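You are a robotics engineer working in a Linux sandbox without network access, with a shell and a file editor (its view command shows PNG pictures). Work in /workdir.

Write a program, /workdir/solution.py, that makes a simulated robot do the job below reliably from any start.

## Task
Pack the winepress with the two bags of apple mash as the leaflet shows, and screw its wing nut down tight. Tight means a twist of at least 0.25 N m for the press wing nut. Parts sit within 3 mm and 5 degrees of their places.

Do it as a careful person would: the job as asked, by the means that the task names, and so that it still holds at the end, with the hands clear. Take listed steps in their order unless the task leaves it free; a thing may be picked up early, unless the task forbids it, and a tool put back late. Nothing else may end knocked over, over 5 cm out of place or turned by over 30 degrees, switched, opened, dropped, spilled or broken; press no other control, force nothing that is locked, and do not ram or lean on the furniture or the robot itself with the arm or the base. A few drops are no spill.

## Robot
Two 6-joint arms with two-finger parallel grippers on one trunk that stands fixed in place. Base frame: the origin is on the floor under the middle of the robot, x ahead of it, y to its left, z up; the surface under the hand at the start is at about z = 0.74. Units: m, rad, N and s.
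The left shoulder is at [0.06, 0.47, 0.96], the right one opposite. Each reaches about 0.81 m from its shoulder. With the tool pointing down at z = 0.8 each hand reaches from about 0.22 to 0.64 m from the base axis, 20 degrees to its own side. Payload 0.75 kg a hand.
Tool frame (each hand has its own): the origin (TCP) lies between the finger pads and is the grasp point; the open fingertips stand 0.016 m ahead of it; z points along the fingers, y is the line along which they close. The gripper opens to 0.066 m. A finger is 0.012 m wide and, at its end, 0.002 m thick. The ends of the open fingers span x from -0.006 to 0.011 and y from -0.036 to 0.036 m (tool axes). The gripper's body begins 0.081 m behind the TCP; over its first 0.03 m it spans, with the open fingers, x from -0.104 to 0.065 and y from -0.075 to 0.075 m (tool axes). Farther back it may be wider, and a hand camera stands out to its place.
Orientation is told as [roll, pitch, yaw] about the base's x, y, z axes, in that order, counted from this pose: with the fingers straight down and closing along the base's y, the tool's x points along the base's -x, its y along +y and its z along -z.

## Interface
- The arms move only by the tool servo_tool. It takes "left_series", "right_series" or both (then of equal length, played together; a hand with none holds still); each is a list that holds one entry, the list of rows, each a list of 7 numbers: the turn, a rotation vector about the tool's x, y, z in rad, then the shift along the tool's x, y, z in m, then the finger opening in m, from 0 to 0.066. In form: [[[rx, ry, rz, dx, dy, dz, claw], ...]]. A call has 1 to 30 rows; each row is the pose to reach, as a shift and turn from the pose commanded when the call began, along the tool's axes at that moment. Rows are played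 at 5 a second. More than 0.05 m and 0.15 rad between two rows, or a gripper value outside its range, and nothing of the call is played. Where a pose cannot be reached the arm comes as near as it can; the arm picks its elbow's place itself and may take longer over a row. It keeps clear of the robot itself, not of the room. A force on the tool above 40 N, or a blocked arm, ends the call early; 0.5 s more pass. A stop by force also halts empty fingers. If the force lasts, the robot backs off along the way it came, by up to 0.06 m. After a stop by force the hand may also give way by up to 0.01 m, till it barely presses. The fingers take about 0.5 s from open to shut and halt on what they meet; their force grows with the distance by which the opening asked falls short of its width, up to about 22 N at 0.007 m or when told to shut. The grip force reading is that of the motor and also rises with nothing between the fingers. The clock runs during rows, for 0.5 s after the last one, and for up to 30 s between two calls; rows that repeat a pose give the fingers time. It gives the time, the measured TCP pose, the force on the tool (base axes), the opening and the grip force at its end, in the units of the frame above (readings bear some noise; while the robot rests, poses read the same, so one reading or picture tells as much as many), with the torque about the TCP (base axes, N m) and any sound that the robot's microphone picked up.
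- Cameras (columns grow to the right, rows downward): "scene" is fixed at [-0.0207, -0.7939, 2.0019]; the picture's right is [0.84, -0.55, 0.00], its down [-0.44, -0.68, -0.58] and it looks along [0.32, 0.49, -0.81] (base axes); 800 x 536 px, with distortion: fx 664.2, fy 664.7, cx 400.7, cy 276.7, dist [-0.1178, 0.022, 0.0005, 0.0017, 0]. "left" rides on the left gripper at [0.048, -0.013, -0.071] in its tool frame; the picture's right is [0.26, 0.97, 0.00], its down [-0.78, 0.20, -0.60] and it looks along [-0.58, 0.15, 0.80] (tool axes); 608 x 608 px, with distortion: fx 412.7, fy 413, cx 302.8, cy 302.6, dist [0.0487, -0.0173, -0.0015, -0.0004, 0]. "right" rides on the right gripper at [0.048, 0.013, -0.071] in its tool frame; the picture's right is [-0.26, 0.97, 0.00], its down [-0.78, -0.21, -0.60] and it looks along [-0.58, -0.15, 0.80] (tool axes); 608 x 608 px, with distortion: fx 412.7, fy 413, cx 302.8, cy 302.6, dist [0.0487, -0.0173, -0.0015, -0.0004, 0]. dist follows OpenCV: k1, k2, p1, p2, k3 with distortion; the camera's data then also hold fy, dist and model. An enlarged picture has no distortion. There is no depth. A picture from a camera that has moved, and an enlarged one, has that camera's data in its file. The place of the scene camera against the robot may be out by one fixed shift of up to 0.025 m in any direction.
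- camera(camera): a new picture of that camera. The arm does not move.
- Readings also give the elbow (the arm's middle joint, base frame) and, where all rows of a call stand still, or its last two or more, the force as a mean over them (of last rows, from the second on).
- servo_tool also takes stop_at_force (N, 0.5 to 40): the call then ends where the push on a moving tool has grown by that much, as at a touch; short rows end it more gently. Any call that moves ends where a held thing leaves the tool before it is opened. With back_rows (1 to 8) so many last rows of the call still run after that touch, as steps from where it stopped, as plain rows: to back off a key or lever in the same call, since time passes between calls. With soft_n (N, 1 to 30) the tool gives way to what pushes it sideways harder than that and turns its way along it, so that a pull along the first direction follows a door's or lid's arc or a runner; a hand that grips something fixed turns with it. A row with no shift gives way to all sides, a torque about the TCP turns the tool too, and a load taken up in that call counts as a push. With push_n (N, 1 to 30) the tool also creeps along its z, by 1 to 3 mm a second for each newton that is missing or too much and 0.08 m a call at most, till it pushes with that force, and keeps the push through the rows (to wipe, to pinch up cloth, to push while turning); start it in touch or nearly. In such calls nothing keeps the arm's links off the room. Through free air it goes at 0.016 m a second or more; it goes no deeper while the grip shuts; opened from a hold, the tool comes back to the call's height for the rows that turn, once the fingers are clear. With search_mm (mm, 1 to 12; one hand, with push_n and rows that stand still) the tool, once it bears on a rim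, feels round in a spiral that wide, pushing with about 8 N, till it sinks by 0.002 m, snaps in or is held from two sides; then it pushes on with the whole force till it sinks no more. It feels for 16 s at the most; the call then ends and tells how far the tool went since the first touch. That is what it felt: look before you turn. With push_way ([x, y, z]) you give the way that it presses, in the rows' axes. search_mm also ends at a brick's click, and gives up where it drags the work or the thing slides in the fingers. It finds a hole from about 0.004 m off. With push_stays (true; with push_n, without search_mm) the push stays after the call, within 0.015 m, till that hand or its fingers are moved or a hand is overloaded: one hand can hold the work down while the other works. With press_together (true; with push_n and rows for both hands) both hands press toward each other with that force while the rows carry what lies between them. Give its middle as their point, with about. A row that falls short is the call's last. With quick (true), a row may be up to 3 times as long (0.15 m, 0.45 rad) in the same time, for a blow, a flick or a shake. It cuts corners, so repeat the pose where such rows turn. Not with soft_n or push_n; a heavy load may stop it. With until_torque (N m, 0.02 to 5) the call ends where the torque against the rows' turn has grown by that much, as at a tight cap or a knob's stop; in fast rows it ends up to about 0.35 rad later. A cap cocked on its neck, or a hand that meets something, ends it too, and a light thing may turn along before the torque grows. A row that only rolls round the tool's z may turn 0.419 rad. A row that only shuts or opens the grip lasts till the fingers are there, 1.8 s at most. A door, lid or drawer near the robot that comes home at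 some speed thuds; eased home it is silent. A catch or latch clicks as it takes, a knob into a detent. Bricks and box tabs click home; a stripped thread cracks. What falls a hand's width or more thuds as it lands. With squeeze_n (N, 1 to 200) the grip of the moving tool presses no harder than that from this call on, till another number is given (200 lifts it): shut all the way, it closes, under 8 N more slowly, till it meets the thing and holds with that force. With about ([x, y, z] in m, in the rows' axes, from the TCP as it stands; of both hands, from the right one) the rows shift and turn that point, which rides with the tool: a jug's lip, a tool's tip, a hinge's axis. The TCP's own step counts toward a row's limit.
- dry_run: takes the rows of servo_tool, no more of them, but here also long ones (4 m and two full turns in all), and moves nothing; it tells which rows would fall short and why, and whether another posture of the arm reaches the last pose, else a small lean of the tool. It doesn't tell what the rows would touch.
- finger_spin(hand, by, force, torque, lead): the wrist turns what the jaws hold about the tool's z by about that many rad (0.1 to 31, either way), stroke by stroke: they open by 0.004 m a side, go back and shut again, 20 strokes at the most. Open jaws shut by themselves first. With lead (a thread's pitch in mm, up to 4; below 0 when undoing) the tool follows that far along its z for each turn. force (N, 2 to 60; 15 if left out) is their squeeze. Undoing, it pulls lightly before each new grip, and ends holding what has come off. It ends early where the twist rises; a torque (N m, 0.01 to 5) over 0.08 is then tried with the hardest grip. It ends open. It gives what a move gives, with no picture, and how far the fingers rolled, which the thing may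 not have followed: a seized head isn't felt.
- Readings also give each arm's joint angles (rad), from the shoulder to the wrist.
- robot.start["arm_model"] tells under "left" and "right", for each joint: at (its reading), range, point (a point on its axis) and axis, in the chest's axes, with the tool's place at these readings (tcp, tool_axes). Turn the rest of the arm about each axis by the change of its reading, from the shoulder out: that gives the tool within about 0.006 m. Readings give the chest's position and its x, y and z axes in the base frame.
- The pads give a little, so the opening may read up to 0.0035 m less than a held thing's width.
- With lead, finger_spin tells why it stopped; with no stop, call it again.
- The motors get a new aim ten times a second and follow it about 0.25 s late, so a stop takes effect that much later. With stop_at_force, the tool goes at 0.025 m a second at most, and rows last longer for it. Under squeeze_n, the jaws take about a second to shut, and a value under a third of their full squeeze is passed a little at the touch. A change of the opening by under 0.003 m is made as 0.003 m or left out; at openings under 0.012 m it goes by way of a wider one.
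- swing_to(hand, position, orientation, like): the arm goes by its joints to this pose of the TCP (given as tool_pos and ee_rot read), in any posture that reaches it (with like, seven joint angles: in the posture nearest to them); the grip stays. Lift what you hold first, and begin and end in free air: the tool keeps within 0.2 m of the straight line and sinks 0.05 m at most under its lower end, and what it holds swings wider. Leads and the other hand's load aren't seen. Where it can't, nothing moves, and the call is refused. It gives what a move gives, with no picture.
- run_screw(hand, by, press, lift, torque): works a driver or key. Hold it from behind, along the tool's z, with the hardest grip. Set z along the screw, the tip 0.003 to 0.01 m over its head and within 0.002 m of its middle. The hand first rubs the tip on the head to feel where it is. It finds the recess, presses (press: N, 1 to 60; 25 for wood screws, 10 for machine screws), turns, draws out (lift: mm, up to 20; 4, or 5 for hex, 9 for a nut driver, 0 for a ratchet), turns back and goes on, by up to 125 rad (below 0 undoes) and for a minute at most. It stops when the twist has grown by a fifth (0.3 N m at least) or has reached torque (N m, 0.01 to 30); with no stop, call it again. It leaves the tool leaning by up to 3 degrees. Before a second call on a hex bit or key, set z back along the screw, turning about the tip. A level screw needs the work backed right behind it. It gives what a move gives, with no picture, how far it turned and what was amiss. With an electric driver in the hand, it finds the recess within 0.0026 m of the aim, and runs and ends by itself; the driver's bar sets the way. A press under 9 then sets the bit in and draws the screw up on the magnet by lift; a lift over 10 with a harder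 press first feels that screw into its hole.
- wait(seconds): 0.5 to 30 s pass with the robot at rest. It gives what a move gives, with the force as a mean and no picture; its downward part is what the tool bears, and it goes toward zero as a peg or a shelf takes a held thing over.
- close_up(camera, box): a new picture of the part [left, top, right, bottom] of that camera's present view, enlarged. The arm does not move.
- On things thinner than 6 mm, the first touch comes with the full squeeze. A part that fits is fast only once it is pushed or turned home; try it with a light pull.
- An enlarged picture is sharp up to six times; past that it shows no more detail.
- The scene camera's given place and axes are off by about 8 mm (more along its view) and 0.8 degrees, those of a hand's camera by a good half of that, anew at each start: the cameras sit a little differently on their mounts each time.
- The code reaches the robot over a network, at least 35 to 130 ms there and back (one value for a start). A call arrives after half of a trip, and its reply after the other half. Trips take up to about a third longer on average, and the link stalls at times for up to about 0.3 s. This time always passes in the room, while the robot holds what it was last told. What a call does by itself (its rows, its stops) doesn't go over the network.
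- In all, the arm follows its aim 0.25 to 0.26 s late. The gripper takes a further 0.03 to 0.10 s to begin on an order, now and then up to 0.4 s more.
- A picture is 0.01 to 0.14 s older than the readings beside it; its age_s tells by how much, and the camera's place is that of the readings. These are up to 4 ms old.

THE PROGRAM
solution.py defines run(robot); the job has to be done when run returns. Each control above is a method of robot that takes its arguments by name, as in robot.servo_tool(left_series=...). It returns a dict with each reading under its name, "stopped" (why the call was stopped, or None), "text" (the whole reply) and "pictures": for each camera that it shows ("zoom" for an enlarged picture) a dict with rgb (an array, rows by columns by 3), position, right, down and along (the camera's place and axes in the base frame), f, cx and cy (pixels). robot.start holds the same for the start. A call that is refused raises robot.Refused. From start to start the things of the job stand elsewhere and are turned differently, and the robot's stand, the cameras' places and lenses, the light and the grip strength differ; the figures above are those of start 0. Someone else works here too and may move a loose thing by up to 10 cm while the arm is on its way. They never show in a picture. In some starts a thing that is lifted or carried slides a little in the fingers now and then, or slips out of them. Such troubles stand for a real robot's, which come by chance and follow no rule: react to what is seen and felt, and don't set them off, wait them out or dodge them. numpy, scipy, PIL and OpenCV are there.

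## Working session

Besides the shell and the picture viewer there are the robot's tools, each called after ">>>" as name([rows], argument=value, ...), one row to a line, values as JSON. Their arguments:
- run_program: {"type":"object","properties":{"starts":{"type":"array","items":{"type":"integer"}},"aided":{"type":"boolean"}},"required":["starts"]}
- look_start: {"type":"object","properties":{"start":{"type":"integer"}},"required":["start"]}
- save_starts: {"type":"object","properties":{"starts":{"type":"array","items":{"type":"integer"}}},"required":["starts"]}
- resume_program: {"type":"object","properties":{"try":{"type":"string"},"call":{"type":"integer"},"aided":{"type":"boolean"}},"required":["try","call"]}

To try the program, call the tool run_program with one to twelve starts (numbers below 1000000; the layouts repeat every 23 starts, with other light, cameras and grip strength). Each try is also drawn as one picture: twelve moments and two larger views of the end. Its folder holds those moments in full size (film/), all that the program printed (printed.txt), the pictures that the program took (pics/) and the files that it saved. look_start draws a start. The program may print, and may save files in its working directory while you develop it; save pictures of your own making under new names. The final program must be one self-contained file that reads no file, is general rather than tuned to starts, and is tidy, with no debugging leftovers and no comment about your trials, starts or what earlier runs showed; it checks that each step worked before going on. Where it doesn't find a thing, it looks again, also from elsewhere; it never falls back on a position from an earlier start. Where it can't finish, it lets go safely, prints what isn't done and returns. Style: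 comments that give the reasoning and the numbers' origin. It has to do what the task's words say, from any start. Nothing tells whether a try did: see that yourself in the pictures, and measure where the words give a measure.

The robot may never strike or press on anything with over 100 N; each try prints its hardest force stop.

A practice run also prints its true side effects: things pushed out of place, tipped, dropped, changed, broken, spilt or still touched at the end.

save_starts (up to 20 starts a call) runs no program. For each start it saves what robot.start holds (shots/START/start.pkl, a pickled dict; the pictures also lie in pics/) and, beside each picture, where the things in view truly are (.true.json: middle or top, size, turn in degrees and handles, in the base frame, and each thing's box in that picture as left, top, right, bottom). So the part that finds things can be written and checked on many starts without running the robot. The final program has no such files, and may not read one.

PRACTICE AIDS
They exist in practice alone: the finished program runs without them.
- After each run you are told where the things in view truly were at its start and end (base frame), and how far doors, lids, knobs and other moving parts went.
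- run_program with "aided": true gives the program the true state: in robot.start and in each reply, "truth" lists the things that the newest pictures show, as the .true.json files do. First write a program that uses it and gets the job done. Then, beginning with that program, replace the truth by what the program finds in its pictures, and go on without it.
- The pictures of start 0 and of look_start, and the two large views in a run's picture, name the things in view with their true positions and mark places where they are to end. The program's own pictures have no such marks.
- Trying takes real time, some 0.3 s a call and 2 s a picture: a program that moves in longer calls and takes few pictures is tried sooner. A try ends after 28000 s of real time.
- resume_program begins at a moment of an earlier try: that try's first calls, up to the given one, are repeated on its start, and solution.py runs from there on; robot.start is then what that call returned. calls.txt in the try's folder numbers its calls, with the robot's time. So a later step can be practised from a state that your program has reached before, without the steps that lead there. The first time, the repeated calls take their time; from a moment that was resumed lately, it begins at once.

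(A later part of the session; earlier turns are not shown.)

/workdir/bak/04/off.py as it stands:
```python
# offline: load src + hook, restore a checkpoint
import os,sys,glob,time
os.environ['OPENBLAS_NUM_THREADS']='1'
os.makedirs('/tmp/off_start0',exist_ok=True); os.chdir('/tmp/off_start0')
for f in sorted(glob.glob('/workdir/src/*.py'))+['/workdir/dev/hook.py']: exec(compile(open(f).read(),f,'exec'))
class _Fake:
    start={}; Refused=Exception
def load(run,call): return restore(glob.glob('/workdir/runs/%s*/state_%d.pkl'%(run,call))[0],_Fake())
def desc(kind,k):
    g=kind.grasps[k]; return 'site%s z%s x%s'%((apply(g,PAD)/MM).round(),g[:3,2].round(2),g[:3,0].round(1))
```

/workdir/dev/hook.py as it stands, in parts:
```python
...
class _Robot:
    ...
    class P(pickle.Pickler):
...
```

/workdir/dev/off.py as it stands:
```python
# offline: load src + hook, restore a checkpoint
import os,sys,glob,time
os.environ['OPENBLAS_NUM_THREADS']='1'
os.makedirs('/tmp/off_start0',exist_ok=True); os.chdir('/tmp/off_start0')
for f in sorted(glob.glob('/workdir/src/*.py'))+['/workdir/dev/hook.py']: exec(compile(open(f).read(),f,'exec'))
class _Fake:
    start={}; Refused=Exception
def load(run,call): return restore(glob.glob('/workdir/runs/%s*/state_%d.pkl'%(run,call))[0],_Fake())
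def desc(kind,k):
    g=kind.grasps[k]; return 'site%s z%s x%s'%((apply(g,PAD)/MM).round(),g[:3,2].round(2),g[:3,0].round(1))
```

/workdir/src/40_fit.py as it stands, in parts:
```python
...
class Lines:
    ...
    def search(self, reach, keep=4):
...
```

```bash
cd /workdir && cat dev/hook.py; ls runs/037_start209 | head -50; grep -nE "TROUBLE|LOSE|MADE OUT|LOCATE" runs/037_start209/log.txt | head -20
```

```text
# ==== development hooks ====
import pickle, time, json, os, traceback
np.set_printoptions(precision=2, suppress=True, linewidth=200)
exec(open('/workdir/dev/util.py').read())
_PP = pickle.load(open('/workdir/dev/presses.pkl', 'rb'))
_START = int(os.getcwd().split('start')[-1].split('_')[0]) if 'start' in os.getcwd() else -1
if os.path.exists('/workdir/dev/normal.txt'): _START %= 2300
import re
class _D: texts = {}; n = 0; truth = []; bench = None; t = 0; calls = 0; t0 = time.time()
_log = open('log.txt', 'w')
def note(*a): print('[%d %.0f]' % (_D.calls, _D.t), *a, file=_log, flush=True)
class _Robot:
    def __init__(s, r): s.r = r; s.start = r.start; s.Refused = r.Refused
    def __getattr__(s, name):
        def call(**k):
            _D.calls += 1
            if time.time() - _D.t0 > 3000 and not getattr(_D, 'cut', 0): _D.cut = 1; raise RuntimeError('dev time limit')
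            try: rep = getattr(s.r, name)(**k)
            except s.Refused as e: note('REFUSED', name, str(e)[:300]); raise
            if 'truth' in rep and name in ('camera', 'close_up'): _D.truth = rep['truth']
            _D.t = rep.get('t', _D.t); _D.last = rep
            for line in rep.get('text', '').split('\n'):
                if any(w in line.lower() for w in ('sound', 'heard', 'thud', 'crack', 'click')): note('SOUND', line[:200])
            for key in rep:
                if 'reach' in key: note('SHORT', key, rep[key], [a.q for a in _D.bench.arms if a.name in key])
            if rep.get('stopped'): note('STOPPED', name, rep['stopped'])
            return rep
        return call
def _to_world():
    p = _D.bench.press.pose
    return p @ inv(flat(*(_PP[_START % 23] if _START % 23 in _PP else np.round(p[:2, 3] / .05) * .05), TABLE))
def _err(thing, at=None):
    at = thing.pose if at is None else at
    c = [_to_world() @ true_pose(t)[1] for t in _D.truth if t['name'] in KIND and KIND[t['name']] is thing.shape]
    if not c: return '?'
    T = min(c, key=lambda T: norm(apply(T, thing.shape.middle) - apply(at, thing.shape.middle)))
    d = (apply(at, thing.shape.middle) - apply(T, thing.shape.middle)) @ T[:3, :3] / MM
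    return '(%.1f %.1f %.1f | %.1f t%.1f)' % (*d, wrap(yaw_of(inv(T) @ at), thing.kind.period) / DEG, np.arccos(min(at[2, 2], 1)) / DEG)
_fit = fit
def fit(views, bodies, reaches=(12, 5)):
    every = _fit(views, bodies, reaches); _D.n += 1
    cv2.imwrite('f%04d.jpg' % _D.n, draw(every[-1]) if len(every) != 2 else tile([draw(l) for l in every], 2), [cv2.IMWRITE_JPEG_QUALITY, 85]); _D.every = every
    return every
def after(cls, name):
    def deco(f):
        orig = getattr(cls, name)
        def wrapped(*a, **k):
            r = orig(*a, **k); f(r, *a, **k); return r
        setattr(cls, name, wrapped)
    return deco
Bench.other = lambda b, arm: b.arms[arm is b.arms[0]]
_binit = Bench.__init__
def _init(s, robot): _D.bench = s; _binit(s, robot if isinstance(robot, _Robot) else _Robot(robot))
Bench.__init__ = _init
@after(Bench, 'find_parts')
def _(r, b, *a, **k):
    note('survey f%d press' % _D.n, b.press.pose[:2, 3], '%.1f' % (yaw_of(b.press.pose) / DEG), 'area', b.area, 'cpu %.0f' % time.process_time(), 'missing', [k.name for k in KINDS if b.missing(k)])
    for t in b.things: note('   ', t.kind.name, t.middle, _err(t))
@after(Bench, 'set_up')
def _(r, b):
    b.overview(); note('set up; errors', ' '.join(t.kind.name[:3] + _err(t) for t in b.things), 'area', b.area, 'cpu %.0f' % time.process_time())
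@after(Packer, 'press_home')
def _(r, p, arm, target): note(' pressed', _dev(arm.load.pose, target, arm.load.shape), 'true', _true_dev(arm.load, target))
@after(Packer, 'centre')
def _(r, p, arm, target): note(' centred', _dev(arm.load.pose, target, arm.load.shape), 'true', _true_dev(arm.load, target))
@after(Packer, 'set_straight')
def _(r, p, *a): note('SET STRAIGHT')
@after(Packer, 'take_off')
def _(r, p, t): note('TOOK OFF', t.kind.name)
@after(Bench, 'watch')
def _(r, b, arm, targets):
    o = b.other(arm); d = (o.tool() @ o.mount)[:3, 3] - apply(targets[-1], arm.load.shape.middle); note('  watch', o.watching, (d / MM).round())
@after(Bench, 'check_press')
def _(r, b): note('CHECKED')
@after(Bench, 'survey')
def _(r, b): note('survey done; missing', [k.name for k in KINDS if b.missing(k)], 'cpu %.0f' % time.process_time())
@after(Bench, 'lose')
def _(r, b, t): note('LOSE', t.kind.name, t.middle)
def _tru(kind, m):
    c = [t for t in _D.truth if KIND.get(t['name']) is kind.shape]
    if not c: return '?'
    t = min(c, key=lambda t: norm(apply(_to_world(), t['centre']) - m)); return '%s tilt %s' % (((m - apply(_to_world(), t['centre'])) / MM).round(), t.get('tilt'))
@after(Bench, 'look_round')
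def _(views, b, spot, *a):
    note('EXAMINE', spot, len(views)); _D.n += 1
    if views: cv2.imwrite('e%04d.jpg' % _D.n, tile([v.rgb[..., ::-1].clip(0, 255).astype(np.uint8) for v in views], 3)); _dump('exam_%d.pkl' % _D.calls, (b, views, spot, _D.truth))
@after(Bench, 'make_out')
def _(t, b, kind, views, spot):
    note('MADE OUT f%d' % _D.n, kind.name, t and '%s up %s err %s' % (t.middle, t.pose[2, :3], _tru(kind, t.middle)))
@after(Packer, 'set_down')
def _(r, p, arm, *a): note('SET DOWN', r)
@after(Packer, 'hand_over')
def _(r, p, arm, *a): note('HANDED OVER')
@after(Arm, 'calibrate')
def _(r, a):
    m = np.concatenate([l.match for l in _D.every])
    note('calib f%d' % _D.n, a.name, '%d %.2f' % (len(m), (m > .5).mean()), 'res', r.round(1), 'j', (a.errors[:6] / DEG).round(1), 'b', (a.errors[6:9] / MM).round(0), (a.errors[9:12] / DEG).round(1), 'm', (a.errors[12:15] / MM).round(1), (a.errors[15:] / DEG).round(1))
_tinit = Trouble.__init__
def _t(s, *a): note('TROUBLE f%d' % _D.n, *a); _tinit(s, *a)
Trouble.__init__ = _t
def _sup(*b): return '%d %.2f' % support(_D.every, *b)
def _dev(at, target, shape):
    d = inv(target) @ at
    return '<%.1f %.1f %.1f | %.1f %.1f %.1f>' % (*((apply(d, shape.middle) - shape.middle) / MM), *(turn_of(d[:3, :3]) / DEG))
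def _true_dev(thing, target):
    c = [_to_world() @ true_pose(t)[1] for t in _D.truth if t['name'] in KIND and KIND[t['name']] is thing.shape]
    if not c: return '?'
    T = min(c, key=lambda T: norm(apply(T, thing.shape.middle) - apply(target, thing.shape.middle)))
    if thing.kind.period < 4 and abs(wrap(yaw_of(inv(target) @ T))) > 1.6: T = T @ flat(yaw=np.pi)
    tt = min([t for t in _D.truth if t['name'] in KIND and KIND[t['name']] is thing.shape], key=lambda t: norm(apply(_to_world(), t['centre']) - apply(T, thing.shape.middle)))
    return _dev(T, target, thing.shape).replace('| 0.0 0.0', '|').replace('| -0.0 0.0', '|').replace('| 0.0 -0.0', '|').replace('| -0.0 -0.0', '|') + ('tilt%s' % tt['tilt'] if tt.get('tilt') else '')
_locate = Bench.locate
def _l(b, thing, views, *a):
    try: _locate(b, thing, views, *a)
    finally: note('  locate f%d' % _D.n, thing.kind.name, _sup(thing), 'err', _err(thing))
Bench.locate = _l
@after(Bench, 'views_of_press')
def _(r, b, arm, *a):
    m = _D.every[0].match; t = arm.tool()[:3, 3]
    _D.fixnote = 'f%d %d %.2f fix %s %.2f' % (_D.n, len(m), (m > .5).mean() if len(m) else 0, ((t - apply(inv(arm.fix), t)) / MM).round(1), norm(turn_of(arm.fix[:3, :3])) / DEG)
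@after(Bench, 'see_load')
def _(r, b, arm, views):
    note('  load f%d' % _D.n, '%s %.2f' % (r, arm.grip_seen), 'slid', _dev(arm.grip, _D.lay, arm.load.shape), 'err', _err(arm.load), getattr(_D, 'fixnote', ''), 'w %.1f' % (arm.width / MM), 'F', arm.force); _D.fixnote = ''
_squared = squared_up
def squared_up(*a): _D.lay = _squared(*a); return _D.lay
@after(Packer, 'guide')
def _(r, p, arm, target, *a): note(' guided' if r else ' CAUGHT', _dev(arm.load.pose, target, arm.load.shape), 'true', _true_dev(arm.load, target))
_inspect = Bench.inspect
def _i(b, t, views):
    try: return _inspect(b, t, views)
    finally:
        T = t.place.target(t.place.nearest_turn(t.pose))
        note('PUT f%d' % _D.n, t.kind.name, t.resting, _sup(t), _dev(t.pose, T, t.shape), 'TRUE', _true_dev(t, T), 'real %.0f' % (time.time() - _D.t0))
Bench.inspect = _i
def _nut(): return [(t['foot_top_z'][0], t['yaw'], t.get('tilt')) for t in _D.truth if 'nut' in t['name']]
@after(Crank, 'see_nut')
def _(r, c, *a): note('NUT f%d' % _D.n, c.arm.name, 'lean %.0f' % (np.arccos(-c.rot[2, 2]) / DEG), _sup(c.nut), 'z %.1f yaw %.0f' % ((c.height - TABLE) / MM, yaw_of(c.nut.pose) / DEG), _nut())
@after(Crank, 'push')
def _(r, c, by, force=0, **k): note('  crank %.0f F %.1f: angle %.0f went %.1f twist %.2f' % (by / DEG, force, c.angle / DEG, r[0] / DEG, r[1]), c.arm.force)
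@after(Bench, 'undisturbed')
def _(r, b):
    if not r: note('TROUBLE disturbed')
@after(Planner, 'pick')
def _(r, p, *a, **k):
    if r is None: return
    g = p.kind.grasps[r[1]]
    note('PICK', p.kind.name, r[0].name, r[2].middle, 'site', (apply(g, PAD) / MM).round(), 'lean %.0f' % (np.arccos(-(r[2].pose @ g)[2, 2]) / DEG), '' if p.kind.true[r[1]] else 'ROLL')

_D.moves = []
_follow = Arm.follow
def _f(a, path, pace=0.8, free=True, **k):
    q0 = a.q.copy(); _follow(a, path, pace, free, **k)
    _D.moves.append((a.name, q0, a.goal.copy(), inverse(inv(a.shoulder) @ a.sent), a.q.copy(), a.way.copy(), a.load and a.load.kind.name, free, a.force.copy(), _D.calls))
Arm.follow = _f
# ---- practice drops: the fingers are opened on the way
_INJECT = float(open('/workdir/dev/inject.txt').read()) * (2300 <= _START < 4600); _luck = np.random.default_rng(_START + 1000); _dropped = set()
_travel = Bench.travel
def _drop(b, arm, goal):
    arm.fix = np.eye(4); path = between([arm.goal, *b.room(arm, alone=False).route(goal)], 0.02); path = path[1:int(len(path) * _luck.uniform(.15, .85)) + 4]
    if len(path) > 6: arm.follow(path[:-5], .35)
    t = arm.tool(arm.goal); low = apply(t @ arm.grip, arm.load.shape.corners)[:, 2].min() - TABLE
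    for _ in range(5 if _luck.random() < .6 else 0):
        line = arm.line(pose(t[:3, 3], turn(_luck.normal(0, .2, 3)) @ t[:3, :3]))
        if line is not None and b.room(arm).clearance(line, arm.width, arm.grip, arm.load.shape).min() > .008: arm.follow(line[1:], .5); break
    note('INJECT', arm.load.kind.name, arm.tool()[:3, 3], 'above table %.0f' % (low / MM))
    arm.opening = min(arm.width + .004 + .008 * _luck.random(), WIDE_OPEN); arm.follow(path[-5:] - path[-6:][0] + arm.goal, .35)
    arm.anchored = False; raise Trouble('practice drop')
def _tr(b, arm, goal, *a):
    key = sum(t.place is not None for t in b.things)
    if arm.load and getattr(_D, 'drop_now', False): _D.drop_now = False; _drop(b, arm, goal)
    if arm.load and key not in _dropped:
        _dropped.add(key)
        if _luck.random() < _INJECT: _drop(b, arm, goal)
    _travel(b, arm, goal, *a)
Bench.travel = _tr
def drop_all(robot):
    b = Bench(robot); b.set_up(); P = Packer(b)
    for places in [b.steps[k] for k in (6, 4, 2, 3, 0, 1)]:
        for thing in [t for t in b.things if t.kind is places[0].kind][:2]:
            try:
                if thing not in b.things: continue
                P.planner = Planner(b, [thing], places); offer = P.planner.pick(12)
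                if offer is None: continue
                P.take(*offer); _D.drop_now = True; P.deliver(offer[0])
            except Trouble:
                _D.drop_now = False
                for _ in range(2):
                    try: P.recover(); break
                    except Trouble: pass
    checkpoint(P)
def lay_out(robot):
    b = Bench(robot); b.set_up(); P = _D.packer = Packer(b)
    for k, tilts in ((0, (-35, 40)), (1, (35, 35))):
        places = b.steps[k]
        for thing, tilt in zip([t for t in b.things if t.kind is places[0].kind], tilts):
            if (_START // 2300) % 2 != (k + 1) % 2: continue
            try:
                P.planner = Planner(b, [thing], places); offer = P.planner.pick(0); P.take(*offer); P.planner.endings = []
                att = about(1, tilt * DEG); fall = pose(thing.shape.middle + (np.sign(tilt) * .04, 0, -.02), about(1, np.sign(tilt) * np.pi / 2 - tilt * DEG)) @ pose(-thing.shape.middle)
                if k == 0 and _START < 8000:
                    def stop(arm, attitude, fall, pl=P.planner):
                        poses, down = pl.free_spots(arm, attitude, fall); keep = thing.pose
                        try:
                            for n in np.argsort(down)[::11][:150]:
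                                if reach_gap(b.room(arm), pl.kind, poses[n], inv(arm.grip), arm.width + ROOMY) < 3 * MM: continue
                                thing.pose = poses[n] @ fall; thing.pose[2, 3] += TABLE - apply(thing.pose, BAG.corners)[:, 2].min()
                                if gaps_to(apply(thing.pose, BAG.cloud(9 * MM))[None].astype(np.float32), b.bodies([thing]), .04)[0] < .03: continue
                                load, arm.load = arm.load, None; o = Shove(b, thing).offer; arm.load = load
                                if o and len(o[1]) > 4: return poses[n]
                        finally: thing.pose = keep
                    P.planner.stopover = stop
                P.set_down(offer[0], [(att, fall)]); b.survey()
            except Trouble: P.recover()
    checkpoint(P); finish_exp(P)
def tip_sweep(robot):
    global EDGE, PRESSURE, FORK, TOPPLE, FLICK
    b = Bench(robot); b.set_up(); P = _D.packer = Packer(b); rng = np.random.default_rng(_START); places = b.steps[0]; n = 0
    bags = lambda: [t for t in b.things if t.kind is BAGS]
    for _ in range(60):
        if n >= 10: break
        try:
            if b.missing(BAGS): b.survey()
            EDGE, PRESSURE, FORK, drop, quick = rng.choice((9, 14, 19)) * MM, rng.choice((10, 16)), 20 * MM, rng.choice((8, 17)), 1
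            TOPPLE = np.array([(0, 8), (0, 0), (45, -drop), (85, -20)]) * MM
            lying = [t for t in bags() if not t.upright]
            if not lying:
                thing = min(bags(), key=lambda t: norm(t.middle[:2] - (0.4, 0.3 * np.sign(t.middle[1]))))
                P.planner = Planner(b, [thing], places); offer = P.planner.pick(0); P.take(*offer); P.planner.endings = []; tilt = -35
                att = about(1, tilt * DEG); fall = pose(thing.shape.middle + (np.sign(tilt) * .04, 0, -.02), about(1, np.sign(tilt) * np.pi / 2 - tilt * DEG)) @ pose(-thing.shape.middle)
                def stop(arm, attitude, fall, pl=P.planner):
                    poses, down = pl.free_spots(arm, attitude, fall); keep = thing.pose
                    try:
                        for k in np.argsort(down + 2 * rng.random(len(down)))[::3][:300]:
                            if reach_gap(b.room(arm), pl.kind, poses[k], inv(arm.grip), arm.width + ROOMY) < 3 * MM: continue
                            thing.pose = poses[k] @ fall; thing.pose[2, 3] += TABLE - apply(thing.pose, BAG.corners)[:, 2].min()
                            if gaps_to(apply(thing.pose, BAG.cloud(9 * MM))[None].astype(np.float32), b.bodies([thing]), .04)[0] < .03: continue
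                            load, arm.load = arm.load, None; o = Shove(b, thing).offer; arm.load = load
                            if o and len(o[1]) > 4: return poses[k]
                    finally: thing.pose = keep
                P.planner.stopover = stop; P.set_down(offer[0], [(att, fall)]); continue
            t = lying[0]; s = Shove(b, t)
            if not s.offer: break
            arm, tools, travel = s.offer; up, at = t.pose[2, 0], t.middle; end = np.sign(t.pose[:3, 2] @ travel); _D.strokes = []
            s.carry_out(); b.survey()
            if len(tools) > 4:
                new = min(bags(), key=lambda u: norm(u.middle - at)); n += 1; z = tools[1][:3, 2]; f = unit(travel); rad = unit((at - arm.base[:3, 3]) * (1, 1, 0))
                note('TRIAL up %.0f end %.0f edge %.0f F %d fork %.0f drop %d quick %d radial %.1f lean %.0f side %.0f Fz %.0f moved %.0f %.0f -> %s' % (up, end, EDGE / MM, PRESSURE, FORK / MM, drop, quick, f @ rad, np.arcsin(z @ f) / DEG, np.arcsin(z @ np.cross(UP, f)) / DEG, _D.strokes[0], (new.middle - at) @ f / MM, (new.middle - at) @ np.cross(UP, f) / MM, 'STANDS' if new.upright else 'lies %.0f' % new.pose[2, 0]))
        except Trouble:
            try: P.recover()
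            except Trouble: pass
def finish_exp(P):
    k = 1 - (_START // 2300) % 2; P.bench.steps = P.bench.steps[k:k + 1]; P.twist = 1; _D.moves_left = 9 if k else 4
    try: P.pack()
    except Trouble as e: print('Stopping', e)
_next = Packer.next_move
def _nm(p):
    _D.moves_left = getattr(_D, 'moves_left', 999) - 1
    return _D.moves_left >= 0 and _next(p)
Packer.next_move = _nm
@after(Shove, '__init__')
def _(r, s, b, t): note('SHOVE', t.kind.name, t.middle, s.offer and (s.offer[0].name, 'travel', s.offer[2], 'z', s.offer[1][1][:3, 2], 'n', len(s.offer[1])))
_carry = Shove.carry_out
def _co(s):
    arm = s.offer[0]; fo = Arm.follow
    def stepwise(a, path, pace=0.8, free=True, **k):
        if free: return fo(a, path, pace, free, **k)
        fo(a, path, pace, free, **k); _D.strokes = getattr(_D, 'strokes', []) + [a.force[2]]
    Arm.follow = stepwise
    try: _carry(s)
    finally: Arm.follow = fo; note('SHOVED', arm.force)
Shove.carry_out = _co
# ---- checkpoints
import io
def _globals():
    g = {}
    for k, v in list(globals().items()):
        if isinstance(v, (Shape, Kind)): g[k] = v
        if isinstance(v, type) and k[0] != '_': g[k] = v
    return g
def checkpoint(obj): _dump('state_%d.pkl' % _D.calls, obj); note('checkpoint', _D.calls)
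def _dump(path, obj):
    names = {id(v): k for k, v in _globals().items()}
    class P(pickle.Pickler):
        def persistent_id(s, o): return 'robot' if isinstance(o, _Robot) else 'Planner' if isinstance(o, Planner) else names.get(id(o))
    with open(path, 'wb') as f: P(f).dump(obj)
def restore(path, robot):
    r = _Robot(robot); g = _globals()
    class U(pickle.Unpickler):
        def persistent_load(s, k): return r if k == 'robot' else g[k]
    _D.calls = int(path.split('_')[-1][:-4])
    o = U(open(path, 'rb')).load(); _D.bench = o[0] if isinstance(o, tuple) else getattr(o, 'bench', o)
    for a in _D.bench.arms: a.__dict__.setdefault('watching', False); a.__dict__.setdefault('retreat', [a.parked]); a.twin = _D.bench.other(a)
    _D.bench.__dict__.setdefault('lost', [])
    if isinstance(o, Packer): o.__dict__.setdefault('failures', 0)
    for t in _D.bench.things: t.__dict__.setdefault('inspected', t.pose)
    for p in sum(getattr(_D.bench, 'steps', []), []): p.lead = p.lead if np.ndim(p.lead) else np.array([0, 1.5 * MM, 1.5 * DEG]) * (p.lead > 0)
    return o
_D.views = []
@after(Bench, 'look')
def _(view, b, arm, spot):
    _D.views.append(dict(call=_D.calls, arm=arm.name, q=arm.q.copy(), tool=inv(arm.fix) @ arm.tool(), mount=arm.mount, width=arm.width, view=view.camera, load=arm.load and arm.load.kind.name, grip=arm.grip, truth=_D.truth, other=b.other(arm).q.copy(),
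                         press=b.press.pose, things=[(t.kind.name, t.pose, bool(t.place), t is arm.load) for t in b.things]))
def dump_views():
    pickle.dump(_D.moves, open('moves.pkl', 'wb'))
    for v in _D.views: v['view'] = getattr(v['view'], 'pose', v['view'])
    pickle.dump((_D.views, [(a.errors, a.given_mount, a.sightings) for a in _D.bench.arms]), open('views.pkl', 'wb'))
@after(Packer, 'next_move')
def _(r, p, *a): checkpoint(p)
@after(Packer, 'recover')
def _(r, p, *a): checkpoint(p)
@after(Packer, '__init__')
def _(r, p, *a): _D.packer = p; checkpoint(p)
_run = run
def run(robot):
    try:
        if robot.start.get('t', 0) > 1:
            P = _D.packer = restore(open('/workdir/dev/resume.txt').read().strip(), robot)
            try: finish_exp(P) if _START >= 6900 else P.pack()
            except Trouble as e: print('Stopping', e)
            P.stand_back(); P.report()
        elif _START >= 11500: tip_sweep(robot)
        elif _START >= 6900: lay_out(robot)
        elif _START >= 4600: drop_all(robot)
        else: _run(robot)
        b = _D.bench; b.overview(); seen = list(_D.truth)
        for v in reversed(_D.views):
            seen += [t for t in v['truth'] if not any(t['name'] == u['name'] and norm(np.subtract(t['centre'], u['centre'])) < .012 for u in seen)]
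        _D.truth = seen
        if seen: note('FINAL', ' '.join(t.kind.name[:3] + _true_dev(t, t.place.target(t.place.nearest_turn(t.pose))).replace('.0', '') for t in b.things if t.place))
    except Exception: note(traceback.format_exc())
    dump_views(); note('done real %.0f cpu %.0f' % (time.time() - _D.t0, time.process_time()))
calls.txt
e0113.jpg
e0175.jpg
e0194.jpg
e0217.jpg
e0243.jpg
e0266.jpg
e0289.jpg
e0315.jpg
e0338.jpg
e0362.jpg
e0386.jpg
e0412.jpg
e0439.jpg
e0472.jpg
e0495.jpg
e0518.jpg
e0541.jpg
e0567.jpg
e0590.jpg
e0614.jpg
e0638.jpg
e0664.jpg
e0691.jpg
e0749.jpg
e0772.jpg
e0795.jpg
e0818.jpg
e0843.jpg
e0866.jpg
e0890.jpg
e0914.jpg
e0940.jpg
e0966.jpg
e0998.jpg
e1021.jpg
e1044.jpg
e1067.jpg
e1092.jpg
e1115.jpg
e1139.jpg
e1163.jpg
e1189.jpg
e1215.jpg
e1247.jpg
e1270.jpg
e1293.jpg
e1316.jpg
e1341.jpg
e1364.jpg
133:[397 618] LOSE pin [ 0.33 -0.22  0.77]
134:[397 618] TROUBLE f185 the pin is not where it was
137:[413 651] MADE OUT f216 pin None
139:[420 667] MADE OUT f242 pin None
141:[427 691] MADE OUT f265 pin None
143:[433 706] MADE OUT f288 pin None
145:[442 732] MADE OUT f314 pin None
147:[449 752] MADE OUT f337 pin None
149:[457 778] MADE OUT f361 pin None
151:[466 808] MADE OUT f385 pin None
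153:[474 835] MADE OUT f411 pin None
155:[481 858] MADE OUT f438 pin None
157:[487 879] MADE OUT f463 pin None
161:[501 909] MADE OUT f494 pin None
163:[507 924] MADE OUT f517 pin None
165:[514 946] MADE OUT f540 pin None
167:[521 970] MADE OUT f566 pin None
169:[529 1002] MADE OUT f589 pin None
171:[540 1034] MADE OUT f613 pin None
173:[546 1054] MADE OUT f637 pin None
```

```bash
cd /workdir && sed -n 120,140p runs/037_start209/log.txt; grep -nE "TROUBLE|LOSE|locate.*pin" runs/037_start4607/log.txt | head; cat dev/util.py; ls runs/037_start209/pics | wc -l; ls runs/037_start209/pics | head; ls runs/037_start209/*.pkl | head -30
```

```text
[366 554]   load f168 True 0.86 slid <-1.0 0.8 1.9 | -1.1 -0.0 -3.2> err ? f167 602 0.87 fix [-0.4 -0.5 -0.2] 0.05 w 9.0 F [ 0.6 -1.3 -0.7]
[373 560]   load f170 True 0.84 slid <-1.1 0.8 1.9 | -1.1 0.0 -3.3> err ? f169 596 0.84 fix [-0.6 -0.4 -0.8] 0.20 w 9.0 F [ 2.9 -2.5 -2.9]
[373 560]  centred <0.3 0.1 1.1 | -0.1 -0.3 0.0> true ?
[380 566] PUT f174 basket half True 1854 0.90 <0.2 0.5 0.1 | -0.0 -0.0 -0.5> TRUE ? real 393
[380 566] checkpoint 380
[392 602] EXAMINE [ 0.47 -0.06  0.87] 3
[392 602] PUT f178 bag True 130 0.88 <-1.0 -0.2 0.0 | 0.0 -0.0 0.4> TRUE ? real 410
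[392 602] PUT f180 bag True 137 0.91 <-1.7 0.2 0.0 | -0.0 -0.0 -0.1> TRUE ? real 414
[392 602] PUT f182 basket half True 1106 0.81 <0.2 0.7 0.0 | -0.0 -0.0 -0.0> TRUE ? real 417
[392 602] PUT f184 basket half True 952 0.88 <0.1 0.6 -0.0 | -0.0 -0.0 -0.3> TRUE ? real 422
[392 602] CHECKED
[392 602] checkpoint 392
[393 602] PICK pin right [ 0.33 -0.22  0.77] site [ 0.  0. 13.] lean 0 
[397 618] LOSE pin [ 0.33 -0.22  0.77]
[397 618] TROUBLE f185 the pin is not where it was
[397 618]   locate f185 pin 45 0.49 err ?
[413 651] EXAMINE [0.25 0.05 0.74] 3
[413 651] MADE OUT f216 pin None
[420 667] EXAMINE [ 0.33 -0.22  0.76] 3
[420 667] MADE OUT f242 pin None
[427 691] EXAMINE [0.25 0.5  0.74] 3
164:[489 759] LOSE pin [ 0.32 -0.28  0.77]
165:[489 759] TROUBLE f289 the pin is not where it was
166:[489 759]   locate f289 pin 48 0.52 err ?
213:[665 1251]   locate f817 pin 49 0.76 err ?
214:[671 1257]   locate f818 pin 107 0.78 err ?
215:[677 1263]   locate f819 pin 180 0.79 err ?
250:[805 1550] TROUBLE f1096 no pin is in sight
294:[976 2046] TROUBLE f1590 no pin is in sight
338:[1146 2522] TROUBLE f2084 no pin is in sight
382:[1314 2981] TROUBLE f2578 no pin is in sight
KIND={'apple mash bag':BAG,'basket half':BASKET,'locking pin':PIN,'press board':BOARD,'press block':BLOCK,'press wing nut':NUT,'pin holder':HOLDER}
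OFF={BAG:31,BASKET:35.5,BOARD:28.5}
HALF={BAG:.034,BASKET:.045,BOARD:.015,PIN:.022,BLOCK:.011,NUT:.017,HOLDER:.015}
def true_pose(t):
    k=KIND[t['name']]; c=t['centre']; T=flat(c[0],c[1],c[2]-HALF[k] if t.get('tilt') else t['foot_top_z'][0],t['yaw']*DEG)
    if k in OFF: T=T@flat(yaw=np.pi/2)@flat(x=-OFF[k]*MM)
    if k is PIN: T=T@flat(z=0.024,yaw=np.pi/2)
    return k,T
def draw(lines,scale=1):
    im=cv2.resize(lines.view.rgb[...,::-1].clip(0,255).astype(np.uint8),None,fx=scale,fy=scale,interpolation=cv2.INTER_CUBIC)
    if not len(lines.body): return im
    fr=np.array([b.pose for b in lines.bodies])[lines.body]
    px=lines.view.project(np.einsum('nij,nj->ni',fr[:,:3,:3],lines.point)+fr[:,:3,3])
    m=getattr(lines,'match',np.ones(len(px)))
    for p,w in zip(px,m): cv2.circle(im,tuple(int(x) for x in np.round(((p+.5)*scale-.5)*16)),16,(255,255,0) if w>.5 else (255,0,255),-1,cv2.LINE_AA,4)
    return im
def tile(ims,cols):
    h=max(i.shape[0] for i in ims); w=max(i.shape[1] for i in ims)
    M=np.zeros(((len(ims)+cols-1)//cols*h,cols*w,3),np.uint8)
    for k,i in enumerate(ims): M[k//cols*h:k//cols*h+i.shape[0],k%cols*w:k%cols*w+i.shape[1]]=i
    return M
def rpy(a): return Rotation.from_euler('xyz',a).as_matrix()@np.diag([-1.,1,-1])
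def start_of(s):
    st=pickle.load(open(f'/workdir/shots/{s}/start.pkl','rb')); T={}
    for f in glob.glob(f'/workdir/shots/{s}/pics/*.true.json'):
        d=json.load(open(f))
        for t in (d if isinstance(d,list) else d['things']): T[(t['name'],tuple(t['centre']))]=t
    return st,list(T.values())
def colour_features(rgb):
    logs = np.log(rgb + 8.0)
    return np.stack([logs[..., 0] - logs[..., 1], logs[..., 1] - logs[..., 2], logs.mean(-1)], -1).astype(np.float32)
PAINT=np.array([(60,160,60),(0,0,255),(0,220,255),(20,70,140),(255,230,200),(0,0,0),(255,255,255),(255,0,255)],np.float32)
def paint(v): return (colour_chances(v.rgb)@PAINT).astype(np.uint8)
def load_pic(path):
    p=json.load(open(path[:-4]+'.json')); p['rgb']=cv2.imread(path)[...,::-1].copy(); return p
1676
000_left.json
000_left.png
000_right.json
000_right.png
000_scene.json
000_scene.png
008_scene.json
008_scene.png
009_zoom.json
009_zoom.png
runs/037_start209/exam_1000.pkl
runs/037_start209/exam_1010.pkl
runs/037_start209/exam_1016.pkl
runs/037_start209/exam_1025.pkl
runs/037_start209/exam_1032.pkl
runs/037_start209/exam_1041.pkl
runs/037_start209/exam_1058.pkl
runs/037_start209/exam_1066.pkl
runs/037_start209/exam_1072.pkl
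runs/037_start209/exam_1081.pkl
runs/037_start209/exam_1089.pkl
runs/037_start209/exam_1098.pkl
runs/037_start209/exam_1104.pkl
runs/037_start209/exam_1112.pkl
runs/037_start209/exam_1119.pkl
runs/037_start209/exam_1125.pkl
runs/037_start209/exam_1139.pkl
runs/037_start209/exam_1145.pkl
runs/037_start209/exam_1151.pkl
runs/037_start209/exam_1160.pkl
runs/037_start209/exam_1167.pkl
runs/037_start209/exam_1179.pkl
runs/037_start209/exam_1186.pkl
runs/037_start209/exam_1192.pkl
runs/037_start209/exam_1200.pkl
runs/037_start209/exam_1207.pkl
runs/037_start209/exam_1224.pkl
runs/037_start209/exam_1230.pkl
runs/037_start209/exam_1237.pkl
runs/037_start209/exam_1245.pkl
```

View /workdir/runs/037_start209/f0185.jpg

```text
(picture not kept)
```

```bash
cd /workdir && cat dev/exam_all.py; python3 - <<'E'
import cv2
im=cv2.imread('runs/037_start209/f0185.jpg')[80:260,100:340]
im2=cv2.imread('runs/037_start4607/f0289.jpg')
print(im2.shape)
cv2.imwrite('/tmp/a.png',cv2.resize(im,None,fx=4,fy=4,interpolation=cv2.INTER_CUBIC))
E
ls runs/*/exam_*.pkl | wc -l; ls -d runs/* | sed 's/_start.*//' | uniq | tr '\n' ' '; du -sh runs; df -h /workdir | tail -1
```

```text
# rerun make_out on every saved examination that had something missing
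exec(open('/workdir/dev/exam.py').read()); note=lambda *a:None
def one(f):
    run,call=f.split('/')[-2],int(f.split('_')[-1][:-4]); b,views,spot=exam(run,call); out=[]
    for kind in KINDS:
        for _ in range(b.missing(kind)):
            T=[t for t in _D.truth if KIND.get(t['name']) is kind.shape and all(norm(apply(_to_world(),t['centre'])-o.middle)>.02 for o in b.things if o.kind is kind)]
            near=['%.0f t%s z%.0f'%(norm(apply(_to_world(),t['centre'])-spot)/MM,t.get('tilt'),(t['foot_top_z'][0]-TABLE)/MM) for t in T]
            t0=time.time(); t=b.make_out(kind,views,spot)
            out.append('%s[true dist %s] -> %s %.0fs'%(kind.name[:4],near,t and '%s up%s'%(_tru(kind,t.middle),t.pose[2,:3]),time.time()-t0))
            if not t: break
            b.things.append(t)
    return out and '%s %d '%(run[-9:],call)+'; '.join(out)
if __name__=='__main__':
    import multiprocessing as mp
    fs=sorted(sum((glob.glob('/workdir/runs/%s*/exam_*.pkl'%a) for a in sys.argv[1:]),[]),key=lambda f:(f.split('exam_')[0],int(f.split('_')[-1][:-4])))
    with mp.Pool(2) as pool:
        for r in pool.imap(one,fs[:int(os.environ.get('N',999))]):
            if r: print(r,flush=True)
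(608, 608, 3)
1662
runs/002 runs/003 runs/004 runs/005 runs/006 runs/007 runs/008 runs/009 runs/010 runs/011 runs/012 runs/013 runs/014 runs/015 runs/016 runs/017 runs/018 runs/019 runs/020 runs/021 runs/022 runs/023 runs/024 runs/025 runs/026 runs/027 runs/028 runs/029 runs/030 runs/031 runs/032 runs/033 runs/034 runs/035 runs/036 runs/037 42G	runs
/dev/vda        252G   44G   39G  54% /
```

View /tmp/a.png

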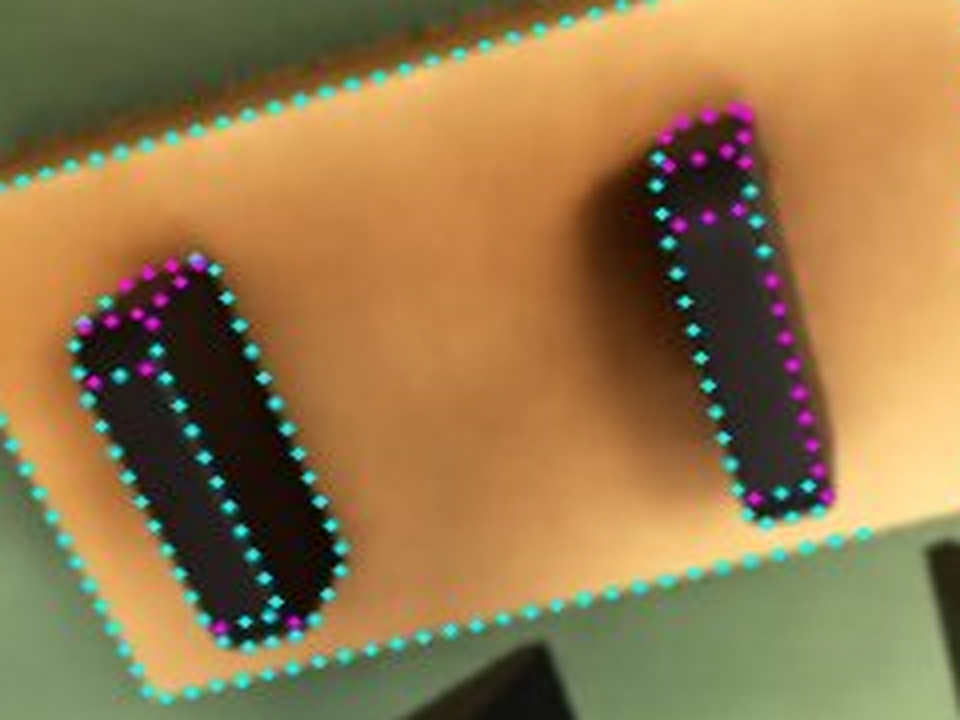

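```bash
cd /workdir && for r in runs/00[2-9]_* runs/01[0-9]_* runs/02[0-9]_*; do rm -rf $r/pics $r/film; done; du -sh runs; python3 - <<'E'
import glob,re,numpy as np,collections
L=collections.defaultdict(list);P=collections.defaultdict(list);M=collections.Counter()
for f in glob.glob('runs/03[0-7]_*/log.txt')+glob.glob('runs/02[5-9]_*/log.txt'):
    for l in open(f):
        m=re.search(r'locate f\d+ (.+?) (\d+) ([\d.]+) err',l)
        if m: L[m[1]].append((float(m[3]),int(m[2]),f.split('/')[1]))
        m=re.search(r'PUT f\d+ (.+?) (True|False) (\d+) ([\d.]+)',l)
        if m: P[m[1]].append((float(m[4]),int(m[3]),f.split('/')[1]))
for name,D in (('locate',L),('put',P)):
    for k,v in D.items():
        v.sort(); print(name,k,len(v),np.percentile([x[0] for x in v],[1,5,25,50]).round(2),[(a,b,c[:3]+c[9:]) for a,b,c in v[:6]])
E
cat dev/exam.py
```

```text
35G	runs
locate bag 882 [0.51 0.94 0.99 0.99] [(0.04, 106, '036207'), (0.12, 92, '036213'), (0.17, 120, '036210'), (0.18, 111, '026111'), (0.25, 101, '036213'), (0.44, 190, '037226')]
locate basket half 322 [0.71 0.81 0.88 0.9 ] [(0.26, 557, '026108'), (0.43, 378, '036208'), (0.67, 464, '037219'), (0.7, 1694, '0319201'), (0.75, 1528, '037219'), (0.77, 374, '0319205')]
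locate pin 198 [0.52 0.65 0.77 0.85] [(0.27, 82, '0374607'), (0.49, 45, '037209'), (0.52, 48, '0374607'), (0.57, 42, '026108'), (0.57, 198, '037209'), (0.59, 44, '037209')]
locate board 305 [0.83 0.9  0.94 0.96] [(0.48, 378, '036216'), (0.5, 370, '036212'), (0.82, 634, '037224'), (0.83, 638, '026109'), (0.84, 182, '037224'), (0.84, 387, '026109')]
locate block 371 [0.84 0.95 0.99 1.  ] [(0.0, 77, '037224'), (0.43, 181, '03711504'), (0.81, 194, '026107'), (0.83, 193, '026107'), (0.85, 78, '036214'), (0.86, 299, '026106')]
locate wing nut 173 [0.72 0.81 0.9  0.93] [(0.64, 250, '037224'), (0.67, 109, '037224'), (0.74, 101, '037224'), (0.75, 815, '026108'), (0.77, 102, '037224'), (0.77, 493, '026108')]
put bag 263 [0.74 0.82 0.88 0.92] [(0.35, 354, '036209'), (0.72, 145, '036211'), (0.73, 135, '036211'), (0.74, 155, '037223'), (0.75, 187, '026108'), (0.78, 128, '036216')]
put basket half 430 [0.72 0.76 0.81 0.83] [(0.68, 311, '036208'), (0.68, 456, '036217'), (0.69, 258, '026108'), (0.7, 377, '037225'), (0.71, 264, '037223'), (0.73, 290, '037219')]
put pin 342 [0.64 0.74 0.81 0.85] [(0.51, 196, '036215'), (0.55, 162, '036213'), (0.62, 178, '026111'), (0.64, 58, '036217'), (0.65, 69, '037224'), (0.69, 45, '037221')]
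put board 234 [0.6  0.76 0.84 0.9 ] [(0.53, 135, '036212'), (0.55, 137, '036211'), (0.59, 203, '026110'), (0.61, 215, '036210'), (0.63, 153, '036211'), (0.64, 166, '026109')]
put block 300 [0.87 0.91 0.94 0.96] [(0.82, 271, '036210'), (0.86, 307, '026106'), (0.87, 207, '026106'), (0.87, 381, '037221'), (0.88, 128, '036208'), (0.88, 308, '026109')]
put wing nut 28 [0.84 0.85 0.89 0.91] [(0.84, 742, '026108'), (0.85, 767, '036208'), (0.85, 866, '037223'), (0.86, 782, '037230'), (0.89, 765, '036214'), (0.89, 800, '037225')]
exec(open('/workdir/dev/off.py').read())
def exam(run,call):
    global _START
    d=glob.glob('/workdir/runs/%s'%run)[0]; _START=int(d.split('start')[-1])
    b,views,spot,truth=restore(d+'/exam_%d.pkl'%call,_Fake()); _D.truth=truth
    return b,views,spot
fit=_fit
def fit(*a,**k): _D.every=_fit(*a,**k); return _D.every
def diag(b,kind,views,spot,pic=None):
    shape=kind.shape; hid=as_hiders(b.bodies()); ev=[Evidence(v,hid,b.area) for v in views]
    cov=lambda at:np.array([e.cover(shape,apply(at,shape.cloud(shape.radius/9))[None].astype(np.float32))[0] for e in ev])/shape.radius**2
    T=[(_to_world()@true_pose(t)[1],t) for t in _D.truth if KIND.get(t['name']) is shape]
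    def tr(at):
        th=Thing(kind,at); th.expect(at,spread_of(6,6,8,8),pose(th.middle)); loosen(views,th.middle); e=fit(views,[th]+hid,(9,4,2)); r='%d %.2f'%support(e,th)+' %s'%cov(th.pose)+' '+_tru(kind,th.middle)
        for v in views: v.camera.expect(v.camera.guess)
        return r
    for P,t in T: print('true',t['centre'],t.get('tilt'),cov(P),tr(P))
    for at in tumbled(shape,ev,spot,b.chance): print(' cand',apply(at,shape.middle),at[2,:3],cov(at),'->',tr(at))
    if pic: cv2.imwrite(pic,tile([v.rgb[...,::-1].clip(0,255).astype(np.uint8) for v in views]+[cv2.resize(np.dstack([np.clip(255*(1-e.stray(shape)[0]),0,255),255*e.stray(shape)[1],0*e.open]).astype(np.uint8),(608,608)) for e in ev],3))
```

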